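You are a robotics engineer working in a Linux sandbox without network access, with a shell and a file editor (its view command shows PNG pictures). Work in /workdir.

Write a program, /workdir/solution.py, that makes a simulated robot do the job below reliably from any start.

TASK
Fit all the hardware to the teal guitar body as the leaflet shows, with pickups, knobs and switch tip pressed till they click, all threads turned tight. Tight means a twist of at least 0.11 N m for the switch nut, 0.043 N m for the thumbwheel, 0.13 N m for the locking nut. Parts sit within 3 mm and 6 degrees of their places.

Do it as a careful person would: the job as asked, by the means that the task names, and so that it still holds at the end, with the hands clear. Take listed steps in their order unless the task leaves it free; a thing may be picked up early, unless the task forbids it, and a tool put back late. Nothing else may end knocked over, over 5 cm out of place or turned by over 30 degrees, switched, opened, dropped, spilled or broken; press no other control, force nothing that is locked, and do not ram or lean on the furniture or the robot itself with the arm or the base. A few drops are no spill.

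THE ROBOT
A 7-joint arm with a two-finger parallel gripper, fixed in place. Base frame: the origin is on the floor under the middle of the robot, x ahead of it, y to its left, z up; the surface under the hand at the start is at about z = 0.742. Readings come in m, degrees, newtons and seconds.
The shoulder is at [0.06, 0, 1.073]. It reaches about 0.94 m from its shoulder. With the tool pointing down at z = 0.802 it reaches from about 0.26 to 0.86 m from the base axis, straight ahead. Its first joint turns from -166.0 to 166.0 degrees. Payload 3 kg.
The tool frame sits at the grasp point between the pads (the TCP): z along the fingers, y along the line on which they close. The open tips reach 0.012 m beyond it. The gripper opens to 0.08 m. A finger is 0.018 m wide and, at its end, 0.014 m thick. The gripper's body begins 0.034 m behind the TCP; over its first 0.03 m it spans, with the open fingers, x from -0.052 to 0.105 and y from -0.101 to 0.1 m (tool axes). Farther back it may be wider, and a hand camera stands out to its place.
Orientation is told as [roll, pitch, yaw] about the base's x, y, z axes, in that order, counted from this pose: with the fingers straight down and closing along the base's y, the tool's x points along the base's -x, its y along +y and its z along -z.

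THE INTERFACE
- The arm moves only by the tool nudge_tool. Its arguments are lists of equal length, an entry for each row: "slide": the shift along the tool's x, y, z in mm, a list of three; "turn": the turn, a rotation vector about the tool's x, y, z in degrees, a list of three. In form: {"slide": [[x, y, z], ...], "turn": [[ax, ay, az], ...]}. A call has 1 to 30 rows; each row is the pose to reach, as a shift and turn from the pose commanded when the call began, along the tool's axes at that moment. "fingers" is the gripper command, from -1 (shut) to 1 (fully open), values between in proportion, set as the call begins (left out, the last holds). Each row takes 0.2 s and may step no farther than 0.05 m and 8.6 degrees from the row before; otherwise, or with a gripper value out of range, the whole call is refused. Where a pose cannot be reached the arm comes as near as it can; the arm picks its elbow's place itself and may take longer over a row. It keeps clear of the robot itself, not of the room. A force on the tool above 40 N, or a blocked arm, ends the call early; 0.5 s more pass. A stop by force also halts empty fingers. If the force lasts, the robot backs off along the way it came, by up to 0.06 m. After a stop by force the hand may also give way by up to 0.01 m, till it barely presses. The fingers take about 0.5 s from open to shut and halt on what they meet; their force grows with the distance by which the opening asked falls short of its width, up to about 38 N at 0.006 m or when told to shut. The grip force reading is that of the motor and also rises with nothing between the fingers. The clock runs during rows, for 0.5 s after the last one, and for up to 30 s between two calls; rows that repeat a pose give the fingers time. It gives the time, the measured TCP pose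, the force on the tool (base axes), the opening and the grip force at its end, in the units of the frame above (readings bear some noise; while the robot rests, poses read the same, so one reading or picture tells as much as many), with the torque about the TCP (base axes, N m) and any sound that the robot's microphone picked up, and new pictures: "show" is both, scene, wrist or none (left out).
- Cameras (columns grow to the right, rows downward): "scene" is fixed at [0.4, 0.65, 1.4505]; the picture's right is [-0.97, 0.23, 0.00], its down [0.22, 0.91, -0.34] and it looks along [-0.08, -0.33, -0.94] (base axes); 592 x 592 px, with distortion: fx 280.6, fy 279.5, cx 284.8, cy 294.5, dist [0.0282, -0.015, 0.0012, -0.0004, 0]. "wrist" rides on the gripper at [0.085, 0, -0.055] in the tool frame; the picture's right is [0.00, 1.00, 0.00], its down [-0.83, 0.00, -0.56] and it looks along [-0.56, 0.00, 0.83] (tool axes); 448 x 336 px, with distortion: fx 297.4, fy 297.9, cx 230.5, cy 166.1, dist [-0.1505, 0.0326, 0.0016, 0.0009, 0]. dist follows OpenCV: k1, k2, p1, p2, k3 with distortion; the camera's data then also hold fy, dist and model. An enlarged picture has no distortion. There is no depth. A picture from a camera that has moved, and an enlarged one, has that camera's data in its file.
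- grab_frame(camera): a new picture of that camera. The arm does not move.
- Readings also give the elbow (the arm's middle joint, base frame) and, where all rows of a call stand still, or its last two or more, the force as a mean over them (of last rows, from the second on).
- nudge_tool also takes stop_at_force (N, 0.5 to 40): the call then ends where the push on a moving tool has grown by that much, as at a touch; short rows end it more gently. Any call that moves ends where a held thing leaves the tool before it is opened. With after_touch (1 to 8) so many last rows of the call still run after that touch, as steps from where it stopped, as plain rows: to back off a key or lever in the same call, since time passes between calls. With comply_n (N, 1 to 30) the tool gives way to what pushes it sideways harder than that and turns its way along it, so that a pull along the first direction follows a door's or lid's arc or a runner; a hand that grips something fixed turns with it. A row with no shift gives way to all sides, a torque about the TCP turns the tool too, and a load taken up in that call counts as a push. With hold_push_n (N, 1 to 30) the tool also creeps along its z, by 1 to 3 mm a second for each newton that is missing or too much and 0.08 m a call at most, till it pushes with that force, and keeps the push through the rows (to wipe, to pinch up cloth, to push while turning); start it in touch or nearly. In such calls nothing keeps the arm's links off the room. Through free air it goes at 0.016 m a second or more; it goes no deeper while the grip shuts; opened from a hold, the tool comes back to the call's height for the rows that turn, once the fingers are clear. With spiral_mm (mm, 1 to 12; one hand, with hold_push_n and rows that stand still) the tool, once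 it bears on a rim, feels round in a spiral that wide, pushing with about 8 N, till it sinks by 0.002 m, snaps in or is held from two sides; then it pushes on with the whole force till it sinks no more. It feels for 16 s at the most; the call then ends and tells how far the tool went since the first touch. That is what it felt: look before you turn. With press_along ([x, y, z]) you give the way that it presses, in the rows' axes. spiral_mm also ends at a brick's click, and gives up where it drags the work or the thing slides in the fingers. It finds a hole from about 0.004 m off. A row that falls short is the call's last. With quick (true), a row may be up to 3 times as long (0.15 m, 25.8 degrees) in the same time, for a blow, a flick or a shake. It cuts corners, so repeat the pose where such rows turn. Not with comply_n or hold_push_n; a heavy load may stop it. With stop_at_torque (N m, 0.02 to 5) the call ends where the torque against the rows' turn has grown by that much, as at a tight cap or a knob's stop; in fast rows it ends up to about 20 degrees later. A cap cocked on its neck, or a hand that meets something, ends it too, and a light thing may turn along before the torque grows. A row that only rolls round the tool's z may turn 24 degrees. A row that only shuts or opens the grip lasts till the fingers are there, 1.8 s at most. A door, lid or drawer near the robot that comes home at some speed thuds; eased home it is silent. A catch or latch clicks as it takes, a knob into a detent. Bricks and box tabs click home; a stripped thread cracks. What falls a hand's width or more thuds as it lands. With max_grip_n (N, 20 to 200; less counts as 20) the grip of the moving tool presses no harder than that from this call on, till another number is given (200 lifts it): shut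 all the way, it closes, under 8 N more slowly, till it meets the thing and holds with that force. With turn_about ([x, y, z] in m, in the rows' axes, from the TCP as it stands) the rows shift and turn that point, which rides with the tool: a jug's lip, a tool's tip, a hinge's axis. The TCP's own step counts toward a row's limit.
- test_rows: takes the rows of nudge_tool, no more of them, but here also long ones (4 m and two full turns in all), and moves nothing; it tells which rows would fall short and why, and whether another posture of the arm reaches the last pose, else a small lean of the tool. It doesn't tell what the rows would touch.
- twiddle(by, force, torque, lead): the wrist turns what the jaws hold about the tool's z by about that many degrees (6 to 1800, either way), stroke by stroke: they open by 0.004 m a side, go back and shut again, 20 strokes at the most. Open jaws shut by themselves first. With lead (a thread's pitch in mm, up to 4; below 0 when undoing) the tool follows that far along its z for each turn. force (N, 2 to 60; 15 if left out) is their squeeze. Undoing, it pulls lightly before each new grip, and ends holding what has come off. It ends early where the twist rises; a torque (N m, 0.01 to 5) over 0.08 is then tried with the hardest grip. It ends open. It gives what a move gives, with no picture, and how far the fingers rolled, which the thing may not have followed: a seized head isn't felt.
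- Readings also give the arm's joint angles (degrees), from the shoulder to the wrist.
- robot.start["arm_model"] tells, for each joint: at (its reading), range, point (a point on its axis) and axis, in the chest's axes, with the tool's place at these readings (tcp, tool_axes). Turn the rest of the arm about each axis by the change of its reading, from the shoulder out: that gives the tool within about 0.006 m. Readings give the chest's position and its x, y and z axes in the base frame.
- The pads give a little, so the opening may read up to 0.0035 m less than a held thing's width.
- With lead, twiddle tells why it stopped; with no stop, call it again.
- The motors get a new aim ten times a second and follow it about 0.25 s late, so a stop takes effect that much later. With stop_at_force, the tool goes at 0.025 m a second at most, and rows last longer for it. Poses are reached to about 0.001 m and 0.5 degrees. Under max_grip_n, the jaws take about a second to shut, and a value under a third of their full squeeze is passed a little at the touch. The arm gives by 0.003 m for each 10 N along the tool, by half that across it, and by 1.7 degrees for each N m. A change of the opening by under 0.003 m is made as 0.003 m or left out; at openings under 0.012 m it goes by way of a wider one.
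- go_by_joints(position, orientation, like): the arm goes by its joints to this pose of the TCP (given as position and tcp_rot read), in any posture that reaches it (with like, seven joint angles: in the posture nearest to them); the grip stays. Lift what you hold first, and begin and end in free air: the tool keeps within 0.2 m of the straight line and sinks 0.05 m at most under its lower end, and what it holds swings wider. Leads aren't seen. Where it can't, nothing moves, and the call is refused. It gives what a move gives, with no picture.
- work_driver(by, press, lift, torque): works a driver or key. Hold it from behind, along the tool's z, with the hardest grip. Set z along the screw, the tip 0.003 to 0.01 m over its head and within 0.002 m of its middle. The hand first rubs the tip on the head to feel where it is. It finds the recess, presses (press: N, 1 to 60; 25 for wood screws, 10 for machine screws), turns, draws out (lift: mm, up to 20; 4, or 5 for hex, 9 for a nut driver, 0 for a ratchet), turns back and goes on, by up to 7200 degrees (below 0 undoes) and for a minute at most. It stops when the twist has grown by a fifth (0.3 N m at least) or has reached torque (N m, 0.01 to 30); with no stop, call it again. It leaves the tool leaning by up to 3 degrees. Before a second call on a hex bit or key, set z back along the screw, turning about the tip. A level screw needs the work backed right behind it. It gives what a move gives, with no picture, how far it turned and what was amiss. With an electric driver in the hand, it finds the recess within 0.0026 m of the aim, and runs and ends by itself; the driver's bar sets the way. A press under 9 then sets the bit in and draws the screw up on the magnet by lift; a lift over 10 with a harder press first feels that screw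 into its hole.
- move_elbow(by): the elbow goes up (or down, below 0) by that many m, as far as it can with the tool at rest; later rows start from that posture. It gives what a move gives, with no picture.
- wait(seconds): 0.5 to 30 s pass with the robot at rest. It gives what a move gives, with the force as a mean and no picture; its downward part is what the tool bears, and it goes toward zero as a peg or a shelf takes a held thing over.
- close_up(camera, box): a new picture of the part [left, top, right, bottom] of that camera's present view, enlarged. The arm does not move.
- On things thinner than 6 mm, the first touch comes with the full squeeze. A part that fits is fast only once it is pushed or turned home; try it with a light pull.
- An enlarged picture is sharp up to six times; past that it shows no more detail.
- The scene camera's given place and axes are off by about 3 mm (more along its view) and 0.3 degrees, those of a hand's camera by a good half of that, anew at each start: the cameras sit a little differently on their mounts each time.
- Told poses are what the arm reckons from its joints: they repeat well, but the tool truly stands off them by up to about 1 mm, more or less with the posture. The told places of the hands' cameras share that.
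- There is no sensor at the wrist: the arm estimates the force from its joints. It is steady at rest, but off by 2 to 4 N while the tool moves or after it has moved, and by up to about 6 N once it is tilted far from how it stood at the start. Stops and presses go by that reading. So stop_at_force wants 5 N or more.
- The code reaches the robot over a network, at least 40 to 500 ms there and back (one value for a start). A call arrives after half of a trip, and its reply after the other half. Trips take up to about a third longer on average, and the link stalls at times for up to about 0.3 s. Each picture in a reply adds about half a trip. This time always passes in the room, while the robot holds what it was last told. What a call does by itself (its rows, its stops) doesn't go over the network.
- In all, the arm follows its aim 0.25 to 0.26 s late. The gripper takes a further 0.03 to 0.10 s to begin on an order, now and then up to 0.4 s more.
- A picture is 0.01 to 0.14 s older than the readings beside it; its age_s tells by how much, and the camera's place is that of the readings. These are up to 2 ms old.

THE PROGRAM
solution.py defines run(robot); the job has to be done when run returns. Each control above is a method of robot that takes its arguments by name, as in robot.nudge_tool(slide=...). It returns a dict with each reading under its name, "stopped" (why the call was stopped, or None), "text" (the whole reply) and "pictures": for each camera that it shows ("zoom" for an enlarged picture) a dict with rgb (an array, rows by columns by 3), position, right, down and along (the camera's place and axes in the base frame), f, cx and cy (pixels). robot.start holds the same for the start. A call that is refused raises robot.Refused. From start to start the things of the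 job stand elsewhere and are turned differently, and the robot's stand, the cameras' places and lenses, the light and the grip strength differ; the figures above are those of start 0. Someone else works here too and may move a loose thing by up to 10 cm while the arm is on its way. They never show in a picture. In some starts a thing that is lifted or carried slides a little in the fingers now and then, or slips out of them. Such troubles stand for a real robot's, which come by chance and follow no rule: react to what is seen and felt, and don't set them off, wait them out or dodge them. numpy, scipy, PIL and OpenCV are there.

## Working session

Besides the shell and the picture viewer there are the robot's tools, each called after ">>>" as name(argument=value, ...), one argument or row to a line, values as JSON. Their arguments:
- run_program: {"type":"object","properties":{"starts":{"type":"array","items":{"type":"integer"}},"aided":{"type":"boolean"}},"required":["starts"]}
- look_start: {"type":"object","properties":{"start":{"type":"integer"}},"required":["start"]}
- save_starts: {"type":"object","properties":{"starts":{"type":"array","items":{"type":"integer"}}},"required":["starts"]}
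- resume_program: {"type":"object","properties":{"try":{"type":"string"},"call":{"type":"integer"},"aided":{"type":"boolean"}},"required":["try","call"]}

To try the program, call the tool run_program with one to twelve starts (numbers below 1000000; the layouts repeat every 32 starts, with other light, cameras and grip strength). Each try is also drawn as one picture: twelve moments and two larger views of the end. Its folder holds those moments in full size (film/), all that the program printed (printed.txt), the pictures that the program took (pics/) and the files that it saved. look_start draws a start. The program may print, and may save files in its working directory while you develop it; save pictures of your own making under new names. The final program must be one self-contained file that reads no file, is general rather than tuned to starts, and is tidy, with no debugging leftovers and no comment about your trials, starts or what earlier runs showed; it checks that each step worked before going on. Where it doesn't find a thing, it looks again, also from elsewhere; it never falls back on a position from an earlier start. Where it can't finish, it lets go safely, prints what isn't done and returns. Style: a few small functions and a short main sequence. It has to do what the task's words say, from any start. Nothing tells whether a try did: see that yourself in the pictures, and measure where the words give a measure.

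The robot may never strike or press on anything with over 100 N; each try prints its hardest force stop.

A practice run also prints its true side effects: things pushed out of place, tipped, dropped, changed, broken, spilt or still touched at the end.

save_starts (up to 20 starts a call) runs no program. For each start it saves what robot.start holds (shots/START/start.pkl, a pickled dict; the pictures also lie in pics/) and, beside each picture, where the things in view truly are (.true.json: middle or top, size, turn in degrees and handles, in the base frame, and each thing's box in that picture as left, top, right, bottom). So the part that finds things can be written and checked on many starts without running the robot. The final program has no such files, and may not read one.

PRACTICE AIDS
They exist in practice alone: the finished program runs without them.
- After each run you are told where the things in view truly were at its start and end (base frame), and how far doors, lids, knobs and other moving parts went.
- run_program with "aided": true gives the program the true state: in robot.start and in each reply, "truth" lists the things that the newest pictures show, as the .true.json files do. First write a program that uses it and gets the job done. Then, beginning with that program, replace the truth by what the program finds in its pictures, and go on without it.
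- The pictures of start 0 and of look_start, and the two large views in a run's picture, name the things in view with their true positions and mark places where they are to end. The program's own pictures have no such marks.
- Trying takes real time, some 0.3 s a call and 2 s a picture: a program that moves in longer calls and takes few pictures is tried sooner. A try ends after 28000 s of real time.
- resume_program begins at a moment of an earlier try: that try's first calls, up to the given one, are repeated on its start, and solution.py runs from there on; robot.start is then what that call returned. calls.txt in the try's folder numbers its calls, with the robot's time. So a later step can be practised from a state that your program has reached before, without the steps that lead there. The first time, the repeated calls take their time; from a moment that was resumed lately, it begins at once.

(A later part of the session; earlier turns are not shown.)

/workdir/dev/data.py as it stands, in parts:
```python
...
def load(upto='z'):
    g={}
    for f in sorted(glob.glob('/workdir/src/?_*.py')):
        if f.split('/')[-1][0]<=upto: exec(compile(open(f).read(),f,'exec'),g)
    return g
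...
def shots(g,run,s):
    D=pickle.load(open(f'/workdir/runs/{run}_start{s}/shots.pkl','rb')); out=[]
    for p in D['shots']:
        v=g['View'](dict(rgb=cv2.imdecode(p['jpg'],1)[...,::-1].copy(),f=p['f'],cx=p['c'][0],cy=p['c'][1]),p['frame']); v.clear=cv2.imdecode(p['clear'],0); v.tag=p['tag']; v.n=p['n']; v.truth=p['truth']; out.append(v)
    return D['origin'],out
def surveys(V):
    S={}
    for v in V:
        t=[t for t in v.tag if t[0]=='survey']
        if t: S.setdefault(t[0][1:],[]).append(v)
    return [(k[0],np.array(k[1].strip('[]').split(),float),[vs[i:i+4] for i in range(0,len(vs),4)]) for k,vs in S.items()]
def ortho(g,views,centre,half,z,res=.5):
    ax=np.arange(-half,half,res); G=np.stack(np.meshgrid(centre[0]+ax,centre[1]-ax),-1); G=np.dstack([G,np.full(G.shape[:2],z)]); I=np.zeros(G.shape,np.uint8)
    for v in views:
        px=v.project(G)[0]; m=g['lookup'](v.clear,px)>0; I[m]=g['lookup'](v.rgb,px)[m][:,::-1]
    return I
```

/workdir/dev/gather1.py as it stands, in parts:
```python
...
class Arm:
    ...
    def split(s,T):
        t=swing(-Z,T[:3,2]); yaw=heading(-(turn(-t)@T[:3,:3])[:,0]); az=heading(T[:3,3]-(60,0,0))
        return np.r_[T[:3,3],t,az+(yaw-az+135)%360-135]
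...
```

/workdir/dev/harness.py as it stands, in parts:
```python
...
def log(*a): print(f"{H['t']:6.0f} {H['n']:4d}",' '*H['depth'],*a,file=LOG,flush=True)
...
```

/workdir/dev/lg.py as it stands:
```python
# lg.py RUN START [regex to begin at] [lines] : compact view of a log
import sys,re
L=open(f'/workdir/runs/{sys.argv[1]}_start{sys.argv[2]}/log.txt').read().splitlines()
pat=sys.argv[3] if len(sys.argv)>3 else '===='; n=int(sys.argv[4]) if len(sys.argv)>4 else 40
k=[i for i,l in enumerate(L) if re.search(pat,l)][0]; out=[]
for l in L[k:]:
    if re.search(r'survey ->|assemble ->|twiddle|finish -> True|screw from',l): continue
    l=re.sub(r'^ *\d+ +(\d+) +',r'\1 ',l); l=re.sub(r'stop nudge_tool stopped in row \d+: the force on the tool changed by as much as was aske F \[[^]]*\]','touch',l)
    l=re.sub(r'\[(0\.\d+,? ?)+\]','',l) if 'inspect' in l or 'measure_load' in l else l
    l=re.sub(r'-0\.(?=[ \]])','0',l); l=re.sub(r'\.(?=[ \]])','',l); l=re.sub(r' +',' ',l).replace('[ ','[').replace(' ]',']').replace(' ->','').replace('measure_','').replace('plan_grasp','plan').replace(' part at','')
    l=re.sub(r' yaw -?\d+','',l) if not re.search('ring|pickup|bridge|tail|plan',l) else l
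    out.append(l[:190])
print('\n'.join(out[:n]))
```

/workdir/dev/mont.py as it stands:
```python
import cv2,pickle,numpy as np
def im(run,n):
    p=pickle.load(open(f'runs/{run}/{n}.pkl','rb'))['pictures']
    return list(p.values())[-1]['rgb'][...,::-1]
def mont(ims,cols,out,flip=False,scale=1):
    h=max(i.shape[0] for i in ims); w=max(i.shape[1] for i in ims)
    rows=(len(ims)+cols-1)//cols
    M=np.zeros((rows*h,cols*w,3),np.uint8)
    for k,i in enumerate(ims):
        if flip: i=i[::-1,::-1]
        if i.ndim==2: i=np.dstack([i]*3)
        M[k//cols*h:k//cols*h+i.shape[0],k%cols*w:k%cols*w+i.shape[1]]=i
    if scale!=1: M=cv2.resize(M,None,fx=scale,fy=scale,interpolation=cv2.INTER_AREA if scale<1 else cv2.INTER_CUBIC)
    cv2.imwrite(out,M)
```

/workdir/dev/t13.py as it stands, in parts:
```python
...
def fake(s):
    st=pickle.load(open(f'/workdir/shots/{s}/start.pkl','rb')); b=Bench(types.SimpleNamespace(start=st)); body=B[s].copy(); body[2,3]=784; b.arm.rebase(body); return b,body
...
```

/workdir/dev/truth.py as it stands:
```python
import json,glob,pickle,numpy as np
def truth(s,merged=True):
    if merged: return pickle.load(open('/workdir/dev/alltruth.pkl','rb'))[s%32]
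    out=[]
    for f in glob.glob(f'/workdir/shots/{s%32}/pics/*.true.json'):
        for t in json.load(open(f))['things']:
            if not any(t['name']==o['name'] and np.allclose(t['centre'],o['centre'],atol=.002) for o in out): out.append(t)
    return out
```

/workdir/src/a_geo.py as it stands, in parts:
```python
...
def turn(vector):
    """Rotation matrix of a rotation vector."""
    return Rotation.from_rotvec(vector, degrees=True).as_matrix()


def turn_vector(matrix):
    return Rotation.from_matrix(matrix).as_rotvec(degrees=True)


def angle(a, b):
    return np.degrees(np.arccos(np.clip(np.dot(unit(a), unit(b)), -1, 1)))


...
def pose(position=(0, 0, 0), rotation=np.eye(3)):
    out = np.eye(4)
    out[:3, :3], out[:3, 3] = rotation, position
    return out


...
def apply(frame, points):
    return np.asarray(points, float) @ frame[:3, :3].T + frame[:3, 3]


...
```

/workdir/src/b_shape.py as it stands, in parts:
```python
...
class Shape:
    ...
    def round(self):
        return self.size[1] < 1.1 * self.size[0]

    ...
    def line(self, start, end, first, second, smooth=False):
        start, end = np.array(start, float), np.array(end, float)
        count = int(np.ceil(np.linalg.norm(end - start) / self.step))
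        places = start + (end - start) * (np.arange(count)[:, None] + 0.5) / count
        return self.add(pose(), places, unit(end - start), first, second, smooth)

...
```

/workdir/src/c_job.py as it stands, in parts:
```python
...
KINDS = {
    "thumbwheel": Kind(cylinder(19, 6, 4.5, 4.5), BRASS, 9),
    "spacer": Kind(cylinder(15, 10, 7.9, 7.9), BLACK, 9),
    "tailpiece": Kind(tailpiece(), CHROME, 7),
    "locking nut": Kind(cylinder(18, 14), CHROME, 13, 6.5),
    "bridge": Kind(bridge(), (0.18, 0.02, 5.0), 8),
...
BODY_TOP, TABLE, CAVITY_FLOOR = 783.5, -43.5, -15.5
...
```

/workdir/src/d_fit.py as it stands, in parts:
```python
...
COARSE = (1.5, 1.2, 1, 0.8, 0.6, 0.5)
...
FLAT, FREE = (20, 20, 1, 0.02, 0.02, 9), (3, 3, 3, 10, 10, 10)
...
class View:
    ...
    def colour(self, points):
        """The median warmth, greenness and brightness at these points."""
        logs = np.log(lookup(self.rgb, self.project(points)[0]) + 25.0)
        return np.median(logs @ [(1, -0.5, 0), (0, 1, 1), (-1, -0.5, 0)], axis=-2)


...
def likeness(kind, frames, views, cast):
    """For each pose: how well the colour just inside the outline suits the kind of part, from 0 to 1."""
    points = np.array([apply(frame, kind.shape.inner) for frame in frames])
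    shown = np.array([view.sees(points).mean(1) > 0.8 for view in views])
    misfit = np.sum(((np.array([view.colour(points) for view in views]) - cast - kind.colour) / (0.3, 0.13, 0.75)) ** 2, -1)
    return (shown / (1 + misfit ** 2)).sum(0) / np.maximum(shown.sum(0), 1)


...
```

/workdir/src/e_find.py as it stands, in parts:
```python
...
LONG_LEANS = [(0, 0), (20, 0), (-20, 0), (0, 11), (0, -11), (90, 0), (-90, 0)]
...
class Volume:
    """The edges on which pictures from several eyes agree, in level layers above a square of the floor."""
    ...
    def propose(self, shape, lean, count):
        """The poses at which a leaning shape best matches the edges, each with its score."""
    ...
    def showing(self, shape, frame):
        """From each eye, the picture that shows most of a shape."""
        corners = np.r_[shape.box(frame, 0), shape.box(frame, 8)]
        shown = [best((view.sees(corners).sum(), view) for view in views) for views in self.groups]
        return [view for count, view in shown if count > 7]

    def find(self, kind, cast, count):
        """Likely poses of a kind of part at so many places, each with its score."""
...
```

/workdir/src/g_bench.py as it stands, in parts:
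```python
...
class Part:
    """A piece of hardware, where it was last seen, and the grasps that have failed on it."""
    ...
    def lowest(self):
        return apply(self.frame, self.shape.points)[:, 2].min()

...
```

View /workdir/v/a.png

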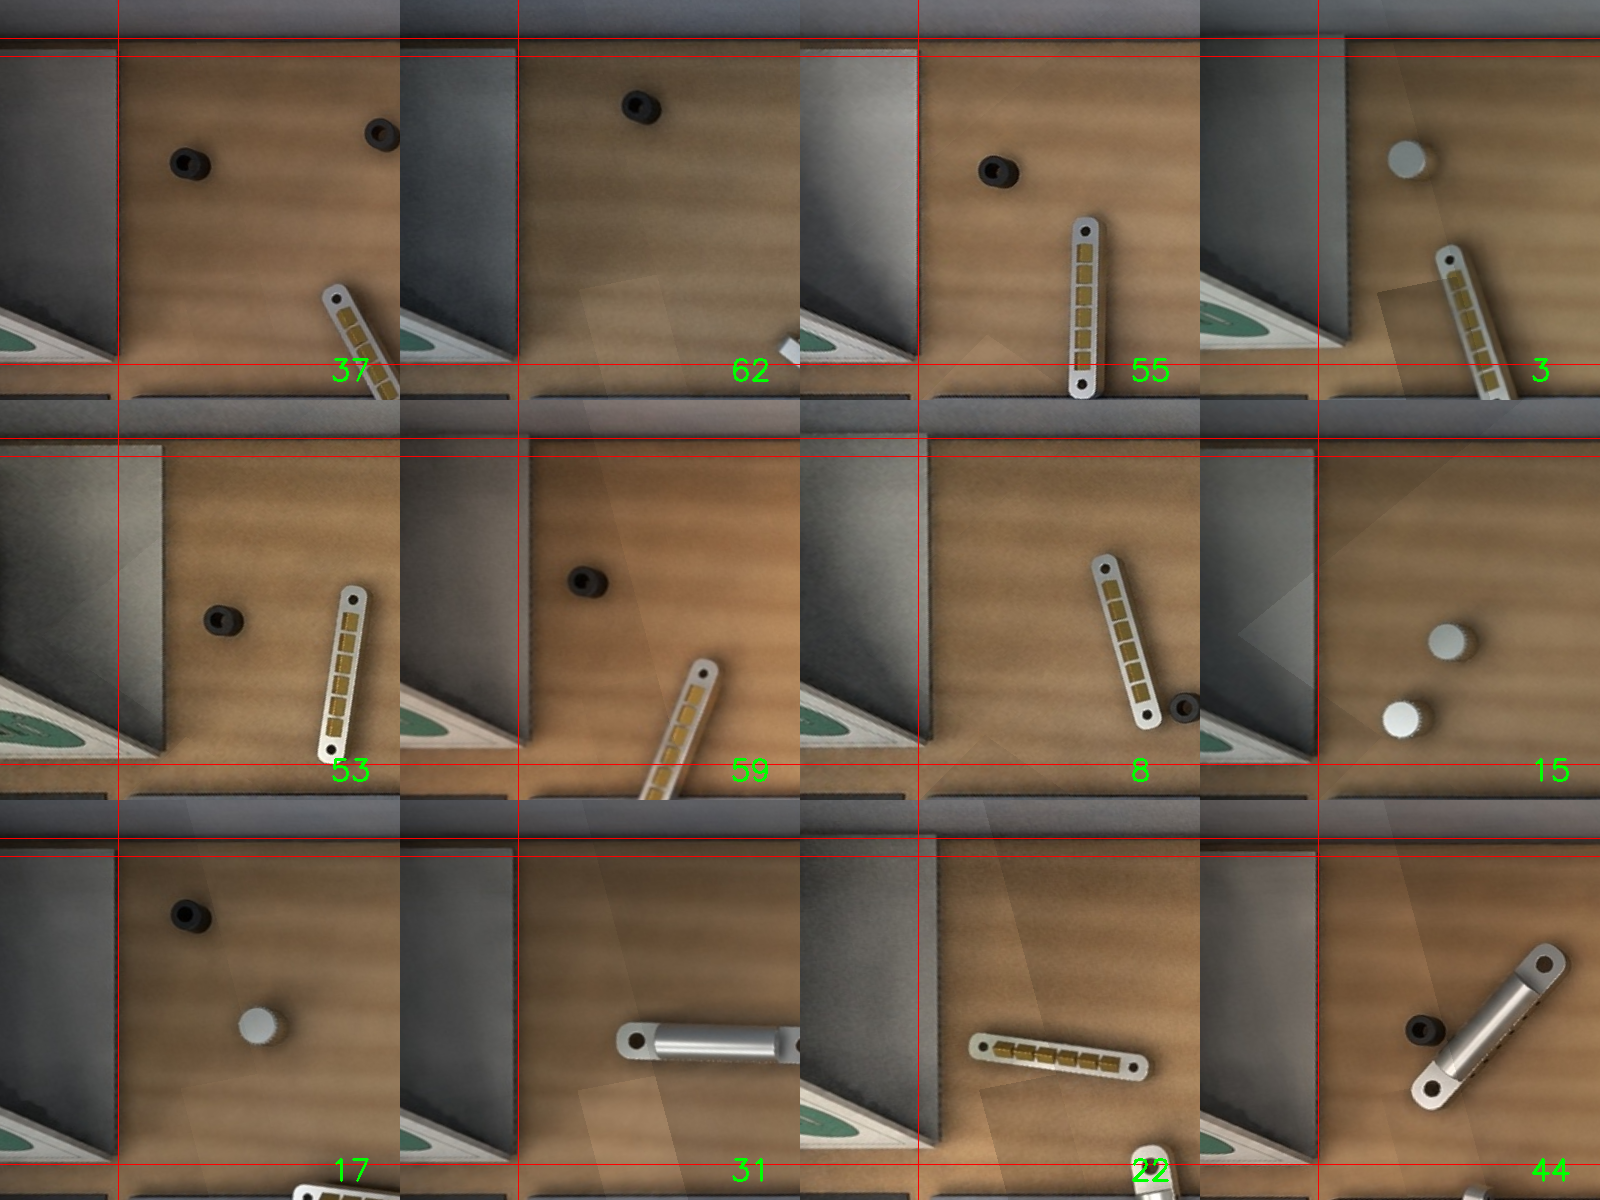

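```bash
cd /workdir/dev; cat > t27.py <<'E'
from data import *
g=load(); globals().update(g)
ims=[]
for s in (37,62,55,3,53,59,8,15,17,31,22,44):
    o,V=shots(g,'020',s); S=surveys(V); n,c,G=S[2]
    gr=min(G,key=lambda vs:abs(vs[0].eye[0]+320)+.3*vs[0].eye[1])
    for v in gr: v.clear[4:-4,4:-4]=1
    I=ortho(g,gr,(-330,190),160,-43,.8)
    for x in (-211,-437): cv2.line(I,(int((x+490)/.8),0),(int((x+490)/.8),400),(0,0,255),1)
    for y in (168,331): cv2.line(I,(0,int((350-y)/.8)),(400,int((350-y)/.8)),(0,0,255),1)
    cv2.putText(I,str(s),(330,380),0,1,(0,255,0),2); ims.append(I)
cv2.imwrite('/workdir/v/a.png',np.vstack([np.hstack(ims[k:k+4]) for k in (0,4,8)]))
o,V=shots(g,'020',22); n,c,G=surveys(V)[1]; vol=Volume(G,c,160,TABLE); kind=KINDS['bridge']
cast=pickle.load(open('/workdir/runs/020_start22/shots.pkl','rb'))['looks'][0]['cast']; print(cast)
views=sum(G,[])
for lean in LONG_LEANS:
    for sc,f in list(vol.propose(kind.shape,lean,24)):
        if np.linalg.norm(f[:2,3]-(283,220))<15: print(lean,round(sc,2),f[:3,3],likeness(kind,[f],views,cast),[(v.colour(apply(f,kind.shape.inner))-cast).round(2).tolist() for v in vol.showing(kind.shape,f)] if lean==(0,0) else '')
print([(round(a,2),f[:3,3].round()) for a,f in vol.find(kind,cast,3)])
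E
python3 t27.py
```

```text
[0.05 0.01 0.13]
(0, 0) 0.32 [280.62 220.62 -37.  ] [0.92] [[0.04, 0.0, 5.35], [0.24, 0.03, 4.86], [0.34, 0.02, 4.79], [0.21, -0.0, 4.94]]
(20, 0) 0.21 [283.12 220.62 -35.17] [0.89] 
(-20, 0) 0.24 [283.12 220.62 -35.17] [0.88] 
(0, 11) 0.22 [275.62 210.62 -16.22] [0.68] 
(0, -11) 0.25 [280.62 223.12 -28.72] [0.78] 
(90, 0) 0.24 [283.12 215.62 -37.  ] [0.62] 
(-90, 0) 0.24 [283.12 225.62 -37.  ] [0.6] 
[(np.float64(0.38), array([282., 221., -39.])), (np.float64(0.17), array([335., 134., -32.])), (np.float64(0.15), array([338., 122., -36.]))]
```

View /workdir/v/a.png

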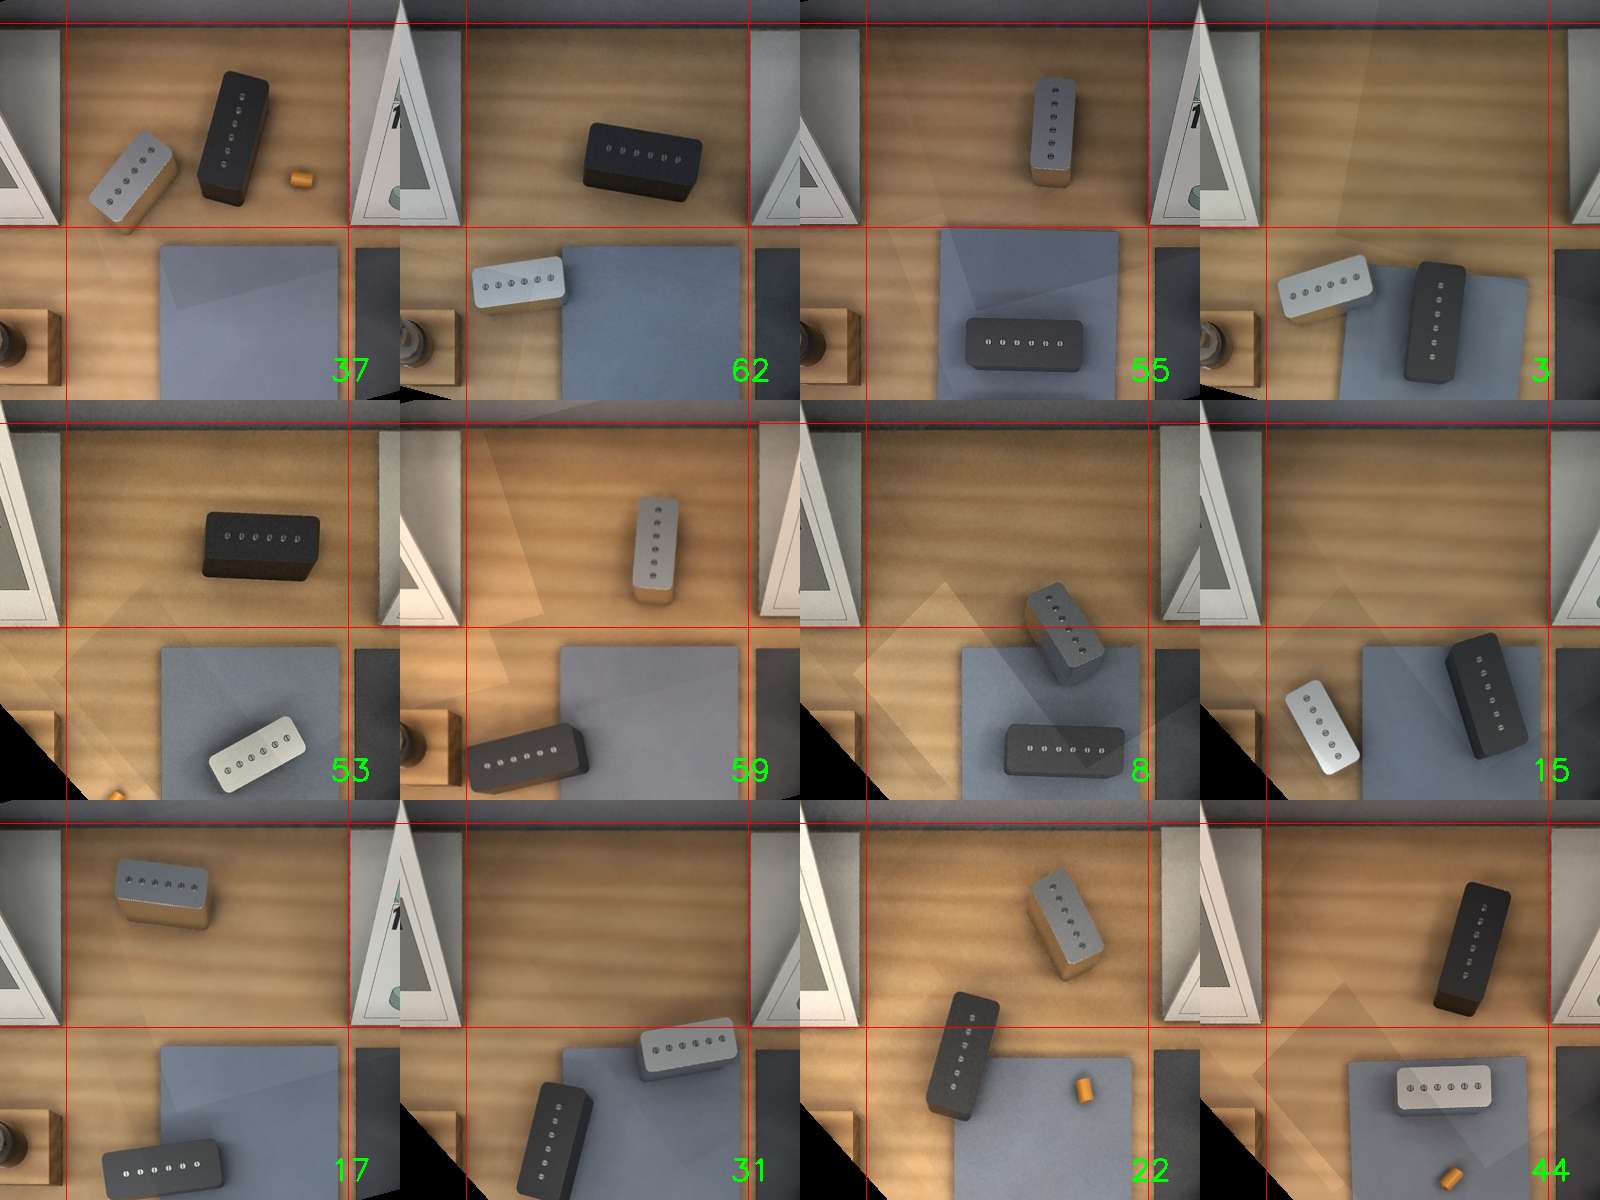

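```bash
cd /workdir/dev; cat > t28.py <<'E'
from data import *
g=load(); globals().update(g)
o,V=shots(g,'020',22); kind=KINDS['bridge']; cast=np.array([.05,.01,.13]); r0=refine
def rf(shape,frame,*a,**k):
    s,f=r0(shape,frame,*a,**k)
    if np.linalg.norm(f[:2,3]-(283,220))<15: print('  from',frame[:3,3],round(angle(frame[:3,2],Z)),'->',round(s,2),f[:3,3],turn_vector(f[:3,:3]).round(),round(angle(f[:3,2],Z)),'low',Part('bridge',f,1).lowest.round(1))
    return s,f
g['refine']=rf
for n,c,G in surveys(V):
    if tuple(c)==(320,165):
        print(n); vol=Volume(G,c,160,TABLE); vol.find(kind,cast,3)
vs=vol.showing(kind.shape,pose((283,219.6,-37),turn(Z*82)))
print(r0(kind.shape,pose((283,219.6,-37),turn(Z*82)),vs,COARSE,FREE))
E
python3 t28.py; sed -n '/==== spacer (115, -41/,/==== tail/p' ../runs/020_start22/log.txt | cut -c1-200 | tail -12;  python3 lg.py 020 37 '==== switch tip' 60 | cut -c1-150 | tail -42
```

```text
27
  from [280.62 220.62 -37.  ] 0 -> 0.42 [281.96 221.07 -39.46] [-8.  0. 82.] 7 low -50.2
  from [283.12 220.62 -35.17] 20 -> 0.27 [282.85 220.98 -38.28] [ 13. -15.  79.] 18 low -46.7
  from [280.62 223.12 -28.72] 11 -> 0.31 [280.82 222.26 -28.2 ] [-13.  -4.  82.] 13 low -43.7
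  from [283.12 220.62 -35.17] 20 -> 0.4 [282.71 221.37 -37.88] [-2.  7. 82.] 7 low -46.8
431
  from [280.62 220.62 -37.  ] 0 -> 0.44 [281.76 220.87 -39.4 ] [-8.  0. 82.] 7 low -50.0
  from [280.62 220.62 -35.17] 20 -> 0.25 [281.34 220.74 -36.97] [ 13. -15.  85.] 18 low -45.4
  from [275.62 210.62 -16.22] 11 -> 0.24 [276.02 210.94 -19.03] [ 6.  7. 85.] 8 low -31.8
574
  from [280.62 220.62 -37.  ] 0 -> 0.42 [282.21 220.96 -39.54] [-8.  0. 82.] 7 low -50.4
  from [283.12 220.62 -35.17] 20 -> 0.27 [282.8  221.02 -38.31] [ 13. -13.  79.] 17 low -47.1
  from [280.62 223.12 -28.72] 11 -> 0.31 [281.03 222.13 -28.13] [-13.  -4.  82.] 13 low -43.7
  from [283.12 220.62 -35.17] 20 -> 0.41 [282.83 221.4  -37.55] [-4.  6. 82.] 7 low -45.6
  from [275.62 210.62 -16.22] 11 -> 0.22 [276.13 210.97 -19.  ] [ 6.  7. 85.] 8 low -31.9
(0.4685399498006896, array([[  0.13,  -0.99,   0.  , 282.5 ],
       [  0.99,   0.14,   0.03, 220.9 ],
       [ -0.03,  -0.  ,   1.  , -40.24],
       [  0.  ,   0.  ,   0.  ,   1.  ]]))
   455  231    measure_load -> [-5.6 -0.   9.2] axis [  0.3 -24.    0. ] was [-6.1 -0.   9.4] w 13.4 [0.52, 0.52, 0.4, 0.19, 0.3] [spacer err [ 0.1 -0.1  0.1] tilt 0 yaw 63]
   459  233    stop touch at [ 73.  -99.9  17. ]
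   467  239   inspect -> spacer True score 0.64 [0.77, 0.77, 0.65] [  71.8 -100.1    5.8] tilt 0 yaw 66 [spacer err [ 0.7  0.  -0.1] tilt 0 yaw 64]
   467  239   plan_grasp -> cost 2 lean 0 yaw 89 open 22 [0. 0. 9.] axis [0. 0. 0.] depths [0. 0. 0.] reach -14
   475  244   pick -> True shut 13.4 w 13.4 part at [  72.3 -100.1   40.8] tilt 0 yaw 66
   476  246   measure_load -> [-0.2 -0.   8.5] axis [0.1 0.4 0. ] was [-0.3  0.   8.8] w 13.4 [0.55, 0.55, 0.35, 0.2, 0.33] [spacer err [ 0.4 -0.5  0.4] tilt 0 yaw 66]
   483  250   lower -> True w 13.4 part at [115.7 -41.1   6. ] tilt 0 yaw 67 place [115.6 -41.4   0.6]
   484  251   stop stopped in row 1: the force on the tool passed its limit at 40 N (the  at [115.9 -41.5  13.5]
   491  256   inspect -> spacer True score 0.46 [0.59, 0.3, 0.24, 0.47, 0.16, 0.11] [115.9 -41.1   5.8] tilt 0 yaw -5 [spacer err [ 0.3  0.2 -0.1] tilt 0 yaw 66]
   491  256   finish -> True
   491  256  assemble -> cpu 55 real 645
   491  256  assemble ==== tailpiece (115, 41, 0)
796 load [-2.6 0 9.4] axis [-0.2 56.7 0] was [-3.2 0 10] w 9.7 [switch tip err tilt 9]
798 stop stopped in row 6: the force on the tool passed its limit at 40 N (the at [80.9 -103.4 15.3]
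805 inspect switch tip True score 0.40 [74.2 -101.1 9.2] tilt 0 [switch tip err [-0.2 0.4 0.7] tilt 0]
805 plan cost 4 lean 0 yaw 91 open 16 [0 0 11] axis [0 0 0] depths [0 0 0] reach -6
810 pick True shut 9.5 w 9.5 [74.3 -101.1 44.2] tilt 0
812 load [0 0 10.9] axis [0 0.2 0] was [0.1 0 10.9] w 9.5 [switch tip err [0.1 -0.3 -0.3] tilt 0]
815 stop touch at [-129.1 -88.9 44.2]
816 stop touch at [-129 -88.9 37.9]
816 lower True w 9.5 [-129 -88.8 27] tilt 0 place [-128.9 -89 -0.3]
817 heard snap
817 stop touch at [-129 -88.6 33.8]
817 press None tool [-129 -88.6 33.8] w 9.7 [-129 -88.5 22.9] tilt 0
823 inspect switch tip True score 0.51 [-128.6 -89.6 25.2] tilt 5 [switch tip err [0 0.3 -0.3] tilt 5]
823 assemble ==== volume knob (11.1, 87.7, 0)
827 seat (11.1, 87.7, 0) off [0.7 -2.2 0.1].0 [0.63]
832 inspect volume knob True score 0.45 [259.1 -68 -28.4] tilt 0 [volume knob err [0.2 0 0.1] tilt 0]
832 plan cost 6 lean 0 yaw 79 open 31 [0 0 10] axis [0 0 0] depths [0 0 0] reach -9
837 pick True shut 23.7 w 23.7 [258.5 -68.4 6] tilt 0
839 load [0.4 0 9.9] axis [-0.1 0.2 0] was [0.5 0 10.5] w 23.7 [volume knob err [-0.1 -0.2 -0.1] tilt 0]
842 stop touch at [11.5 86 21.8]
842 lower True w 23.7 [11.5 85.6 11.9] tilt 0 place [11.8 85.5 0.1]
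843 heard snap
843 stop touch at [11.6 86 20.8]
843 press None tool [11.6 86 20.8] w 23.7 [11.6 85.6 10.9] tilt 0
849 inspect volume knob True score 0.52 [11.7 85.6 11] tilt 0 [volume knob err [-0.2 0.5 0.5] tilt 0]
849 assemble ==== volume knob (108.9, 112.7, 0)
853 seat (108.9, 112.7, 0) off [0.8 -2.8 0.7].0 [0.63]
857 inspect volume knob True score 0.52 [243.2 -172.3 -36] tilt 0 [volume knob err [0.4 -0.3 0.5] tilt 0]
857 plan cost 19 lean 9 yaw 94 open 32 [0 -0.4 10] axis [9 0 0] depths [0 0 0] reach -11
862 pick True shut 24.8 w 24.4 [242 -172.5 -1.1] tilt 9
862 set_down 
864 load [-0.3 -0.1 11.2] axis [5.5 0.2 0] was [-0.2 0 10.3] w 24.4 [volume knob err [-0.1 -0.3 -0.6] tilt 6]
865 short [56.3, 28.7, -18.6, 124.5, -163.5, -32.5, 70.5] [72.1 -100.1 30.8]
867 stop touch at [72.2 -99.9 18.4]
869 short [56.7, 27.7, -19.1, 124.9, -163.6, -33.0, 70.5] [72.4 -100.4 37.8]
871 short [57.8, 27.4, -20.3, 124.6, -162.7, -32.9, 73.3] [71.3 -95.5 40.7]
876 short [52.0, 17.1, -16.1, 129.5, -163.0, -32.9, 97.6] [68.5 -98.3 89.7]
878 short [52.6, 17.5, -16.5, 128.9, -162.8, -33.1, 99.1] [67.7 -95 89.4]
880 short [66.6, 18.3, -31.7, 130.4, -157.0, -32.4, 119.9] [69.8 -96.1 88.4]
881 travel MISSED [75.8 -97.8 90.9] at [69.6 -96.2 88.6] joints [66.5, 18.2, -31.5, 130.4, -157.1, -32.4, 119.9]
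882 inspect volume knob True score 0.59 [71.7 -97.6 7.8] tilt 0 [volume knob err [0.1 -0.3 0.2] tilt 0]
882 plan cost 4 lean 0 yaw 94 open 31 [0 0 10] axis [0 0 0] depths [0 0 0] reach -6
```

```bash
cd /workdir/dev; cat > st.py <<'E'
# stats of inspections and final tilts from aided logs
import re,glob,sys,collections,numpy as np
real=collections.defaultdict(list); fake=collections.defaultdict(list); fin=collections.defaultdict(list)
for f in [f for r in sys.argv[1:] for f in glob.glob(f'/workdir/runs/{r}_start*/log.txt')]:
    L=open(f).read().splitlines()
    for i,l in enumerate(L):
        m=re.search(r'inspect -> (.*?) (True|False) score ([\d.]+) (\[.*?\]) \[(.*?)\] tilt (\d+) yaw \S+ \[(no truth|(.*?) err \[(.*?)\] tilt (\d+))',l)
        if not m or m[4]=='[]': continue
        ok=m[8]==m[1] and np.linalg.norm(np.array(m[9].split(),float))<4
        (real if ok else fake)[m[1]].append(float(m[3]))
        if ok and i+1<len(L) and 'finish -> True' in L[i+1]: fin[m[1]].append((int(m[10]),int(m[6]),float(m[5].split()[2])))
for n in real:
    F=np.array(fin[n]); print(f'{n:14s} real',np.sort(real[n])[:4],'fake',np.sort(fake[n])[::-1][:4],'| true tilt max',F[:,0].max(),'seen',F[:,1].max(),'z',F[:,2].min(),np.median(F[:,2]),F[:,2].max())
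E
python3 st.py 020; python3 lg.py 020 17 '==== locking nut' 200 | grep -vE "inspect .* False|^[0-9]+ survey|unwind" | cut -c1-150 | head -60
```

```text
thumbwheel     real [0.38 0.41 0.42 0.42] fake [] | true tilt max 0.0 seen 1.0 z 5.1 5.9 6.8
spacer         real [0.46 0.46 0.47 0.47] fake [0.2  0.19 0.19 0.19] | true tilt max 180.0 seen 0.0 z 4.5 5.4 5.9
tailpiece      real [0.41 0.42 0.44 0.45] fake [] | true tilt max 0.0 seen 2.0 z 17.3 17.9 18.6
locking nut    real [0.31 0.33 0.35 0.35] fake [0.17 0.14 0.13 0.13] | true tilt max 0.0 seen 1.0 z 24.9 25.5 26.3
bridge         real [0.44 0.45 0.47 0.48] fake [0.32 0.31 0.3  0.25] | true tilt max 0.0 seen 0.0 z 14.0 14.5 15.1
bridge pickup  real [0.59 0.6  0.6  0.6 ] fake [] | true tilt max 0.0 seen 0.0 z -3.1 -2.3499999999999996 -2.0
neck pickup    real [0.38 0.43 0.46 0.47] fake [0.32 0.31 0.31 0.29] | true tilt max 0.0 seen 0.0 z -3.1 -2.4 -1.3
large ring     real [0.54 0.62 0.63 0.63] fake [] | true tilt max 0.0 seen 0.0 z 2.5 3.2 3.9
small ring     real [0.53 0.55 0.55 0.56] fake [] | true tilt max 0.0 seen 0.0 z 2.4 3.3 4.2
washer         real [0.37 0.37 0.38 0.39] fake [] | true tilt max 0.0 seen 1.0 z 1.3 1.8 2.7
switch nut     real [0.42 0.45 0.45 0.46] fake [] | true tilt max 0.0 seen 1.0 z 5.0 5.7 6.1
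switch tip     real [0.3  0.32 0.39 0.39] fake [] | true tilt max 5.0 seen 5.0 z 24.5 25.2 27.4
volume knob    real [0.42 0.45 0.45 0.45] fake [0.57 0.53 0.51 0.49] | true tilt max 0.0 seen 0.0 z 10.4 11.1 11.9
tone knob      real [0.55 0.57 0.6  0.61] fake [0.76 0.69 0.69 0.68] | true tilt max 0.0 seen 1.0 z 10.4 11.4 11.9
1289 assemble ==== locking nut (115, 41, 0)
1293 inspect locking nut True score 0.42 [289.2 -14.8 -29] tilt 1 [locking nut err [0 0.2 0] tilt 0]
1293 plan cost 0 lean 1 yaw 91 open 25 [0 0 13] axis [0 0 0] depths [0 0 0] reach -21
1298 pick True shut 16.5 w 16.5 [289.3 -15.1 5.7] tilt 1
1300 load [-0.3 0.1 13.3] axis [-0.2 0.5 0] was [-0.5 0 13.3] w 16.5 [locking nut err [-0.1 -0.2 -0.2] tilt 1]
1303 stop touch at [115.8 40.5 44.1]
1303 lower True w 16.6 [115.8 40.9 30.9] tilt 0 place [115.8 40.8 -0.2]
1329 screw True
1334 inspect locking nut True score 0.43 [116.2 40.4 25] tilt 0 [locking nut err [0.3 -0.1 0] tilt 0]
1334 assemble ==== locking nut (115, -41, 0)
1338 inspect locking nut True score 0.47 [285.6 235.3 -36.6] tilt 0 [locking nut err [0.4 -0.6 0.4] tilt 0]
1338 plan cost 31 lean 16 yaw 133 open 25 [-3 0 9] axis [0 16 0] depths [0 0 0] reach -61
1343 pick True shut 17.2 w 17.2 [285.3 235 -1.6] tilt 0
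1343 set_down 
1345 load [-2.9 -0.1 9.6] axis [0.5 15.2 0] was [-2.7 0 9.1] w 17.2 [locking nut err [0.5 -0.5 -0.5] tilt 1]
1348 stop touch at [76.6 -96.2 29]
1528 inspect locking nut True score 0.40 [63.9 -76 8.8] tilt 87 [locking nut err [-0.5 0.2 -0.3] tilt 87]
1528 plan cost 38 lean 31 yaw 94 open 25 [0 0 9] axis [0 56 0] depths [0 0 3] reach -96
1533 pick True shut 16.8 w 16.8 [63.6 -76.6 43.6] tilt 87
1533 set_down 
1536 load [0.3 -0.1 9] axis [1.4 56.6 0] was [0 0 8.9] w 16.8 [locking nut err [0.3 -0.5 0] tilt 9]
1539 stop touch at [79.8 -100.9 26.5]
1775 assemble TROUBLE it was not found
1775 assemble ==== bridge (66, 37, 0)
1779 inspect bridge True score 0.62 [348 148.2 -29.9] tilt 1 yaw 83 [bridge err [-0.3 0.5 0.1] tilt 0 yaw -97]
1779 plan cost 18 lean 1 yaw 173 open 20 [0 0 8] axis [0 0 0] depths [0 0 0] reach -66
1784 pick True shut 12.4 w 12.4 [348.1 147.4 5.3] tilt 1
1786 load [-0.5 0 7.5] axis [-0.4 0.1 0] was [-0.2 0 7.7] w 12.4 [bridge err [-0.4 0 -0.1] tilt 1 yaw -180]
1789 lower True w 12.4 [67 -0.2 14.4] tilt 0 place [66.4 -0.6 0.1]
1795 inspect bridge True score 0.64 [66.8 -0.1 14.2] tilt 0 yaw -0 [bridge err [-0.4 -0.2 -0.9] tilt 0 yaw -180]
1795 assemble ==== bridge pickup (15.3, 0, 0)
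1799 seat (15.3, 0, 0) off [0.9 -0.5 -0.3].1 [0.9]
1804 inspect bridge pickup True score 0.74 [-353.8 50.9 -23.3] tilt 0 yaw 98 [bridge pickup err [-0.1 -0.1 -0.3] tilt 0 yaw -82]
1804 plan cost 18 lean 0 yaw 188 open 42 [0 0 17] axis [0 0 0] depths [0 0 0] reach -57
1810 pick True shut 34.4 w 34.4 [-353.7 50.8 11.2] tilt 0
1812 load [0.4 0 17.1] axis [-0.3 -0.4 0] was [0.5 0 17.1] w 34.4 [bridge pickup err [0.4 0.1 -0.4] tilt 0 yaw -180]
1815 stop touch at [16 0.4 15]
1815 lower True w 34.4 [16.2 -0.1 -2.1] tilt 0 place [16.2 -0.5 -0.3]
1816 heard snap
1816 stop touch at [15.9 -0.2 13.9]
1816 press None tool [15.9 -0.2 13.9] w 34.4 [16.1 -0.7 -3.2] tilt 0
1822 inspect bridge pickup True score 0.61 [16.2 -0.5 -3] tilt 0 yaw -0 [bridge pickup err [0.7 0.2 -0.1] tilt 0 yaw -180]
1822 assemble ==== neck pickup (-74.7, 0, 0)
1826 seat (-74.7, 0, 0) off [0.8 -0.4 -0.4].2 [0.86]
1832 inspect neck pickup True score 0.53 [-356.1 263.7 -31] tilt 0 yaw 83 [neck pickup err [0.1 -0.1 -0.1] tilt 0 yaw 83]
1832 plan cost 204 lean 36 yaw 143 open 52 [-8.5 9.2 17] axis [-25.4 24.9 0] depths [2.7 2.7 2.7] reach -17
1832 drag [-356.1 263.7 -31] tilt 0
1832 touch_down [-381.7 224.2 -3.4] lean 24 depths [0 0 0] reach -29
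1835 stop touch at [-381 224.9 -3.3]
1835 touch_down True
1839 drag [-345 220 -31] tilt 0
1843 inspect neck pickup True score 0.55 [-345.7 227.6 -31] tilt 0 yaw 82 [neck pickup err [-0.2 -0.2 0] tilt 0 yaw 82]
1843 plan cost 49 lean 18 yaw 172 open 38 [0 2.3 17] axis [-18 0 0] depths [0 0 0] reach -29
1848 pick True shut 31.0 w 30.9 [-345.4 229.9 4.7] tilt 18
1848 set_down 
1849 heard thud
1849 stop stopped in row 9: the held thing left the tool; the commanded pose is at [-184.4 100.9 129]
1849 travel MISSED [72.9 -100 60.5] at [-184.4 100.9 129] joints [47.7, 22.2, 20.5, 117.9, -24.6, 33.5, -44.0]
1992 inspect neck pickup True score 0.48 [-312.8 168.3 -27] tilt 162 yaw -95 [neck pickup err [0.1 -0.2 0] tilt 162 yaw 85]
1992 plan cost 17 lean 9 yaw 175 open 38 [0 1.1 17] axis [171 0 0] depths [0 0 0] reach -23
```

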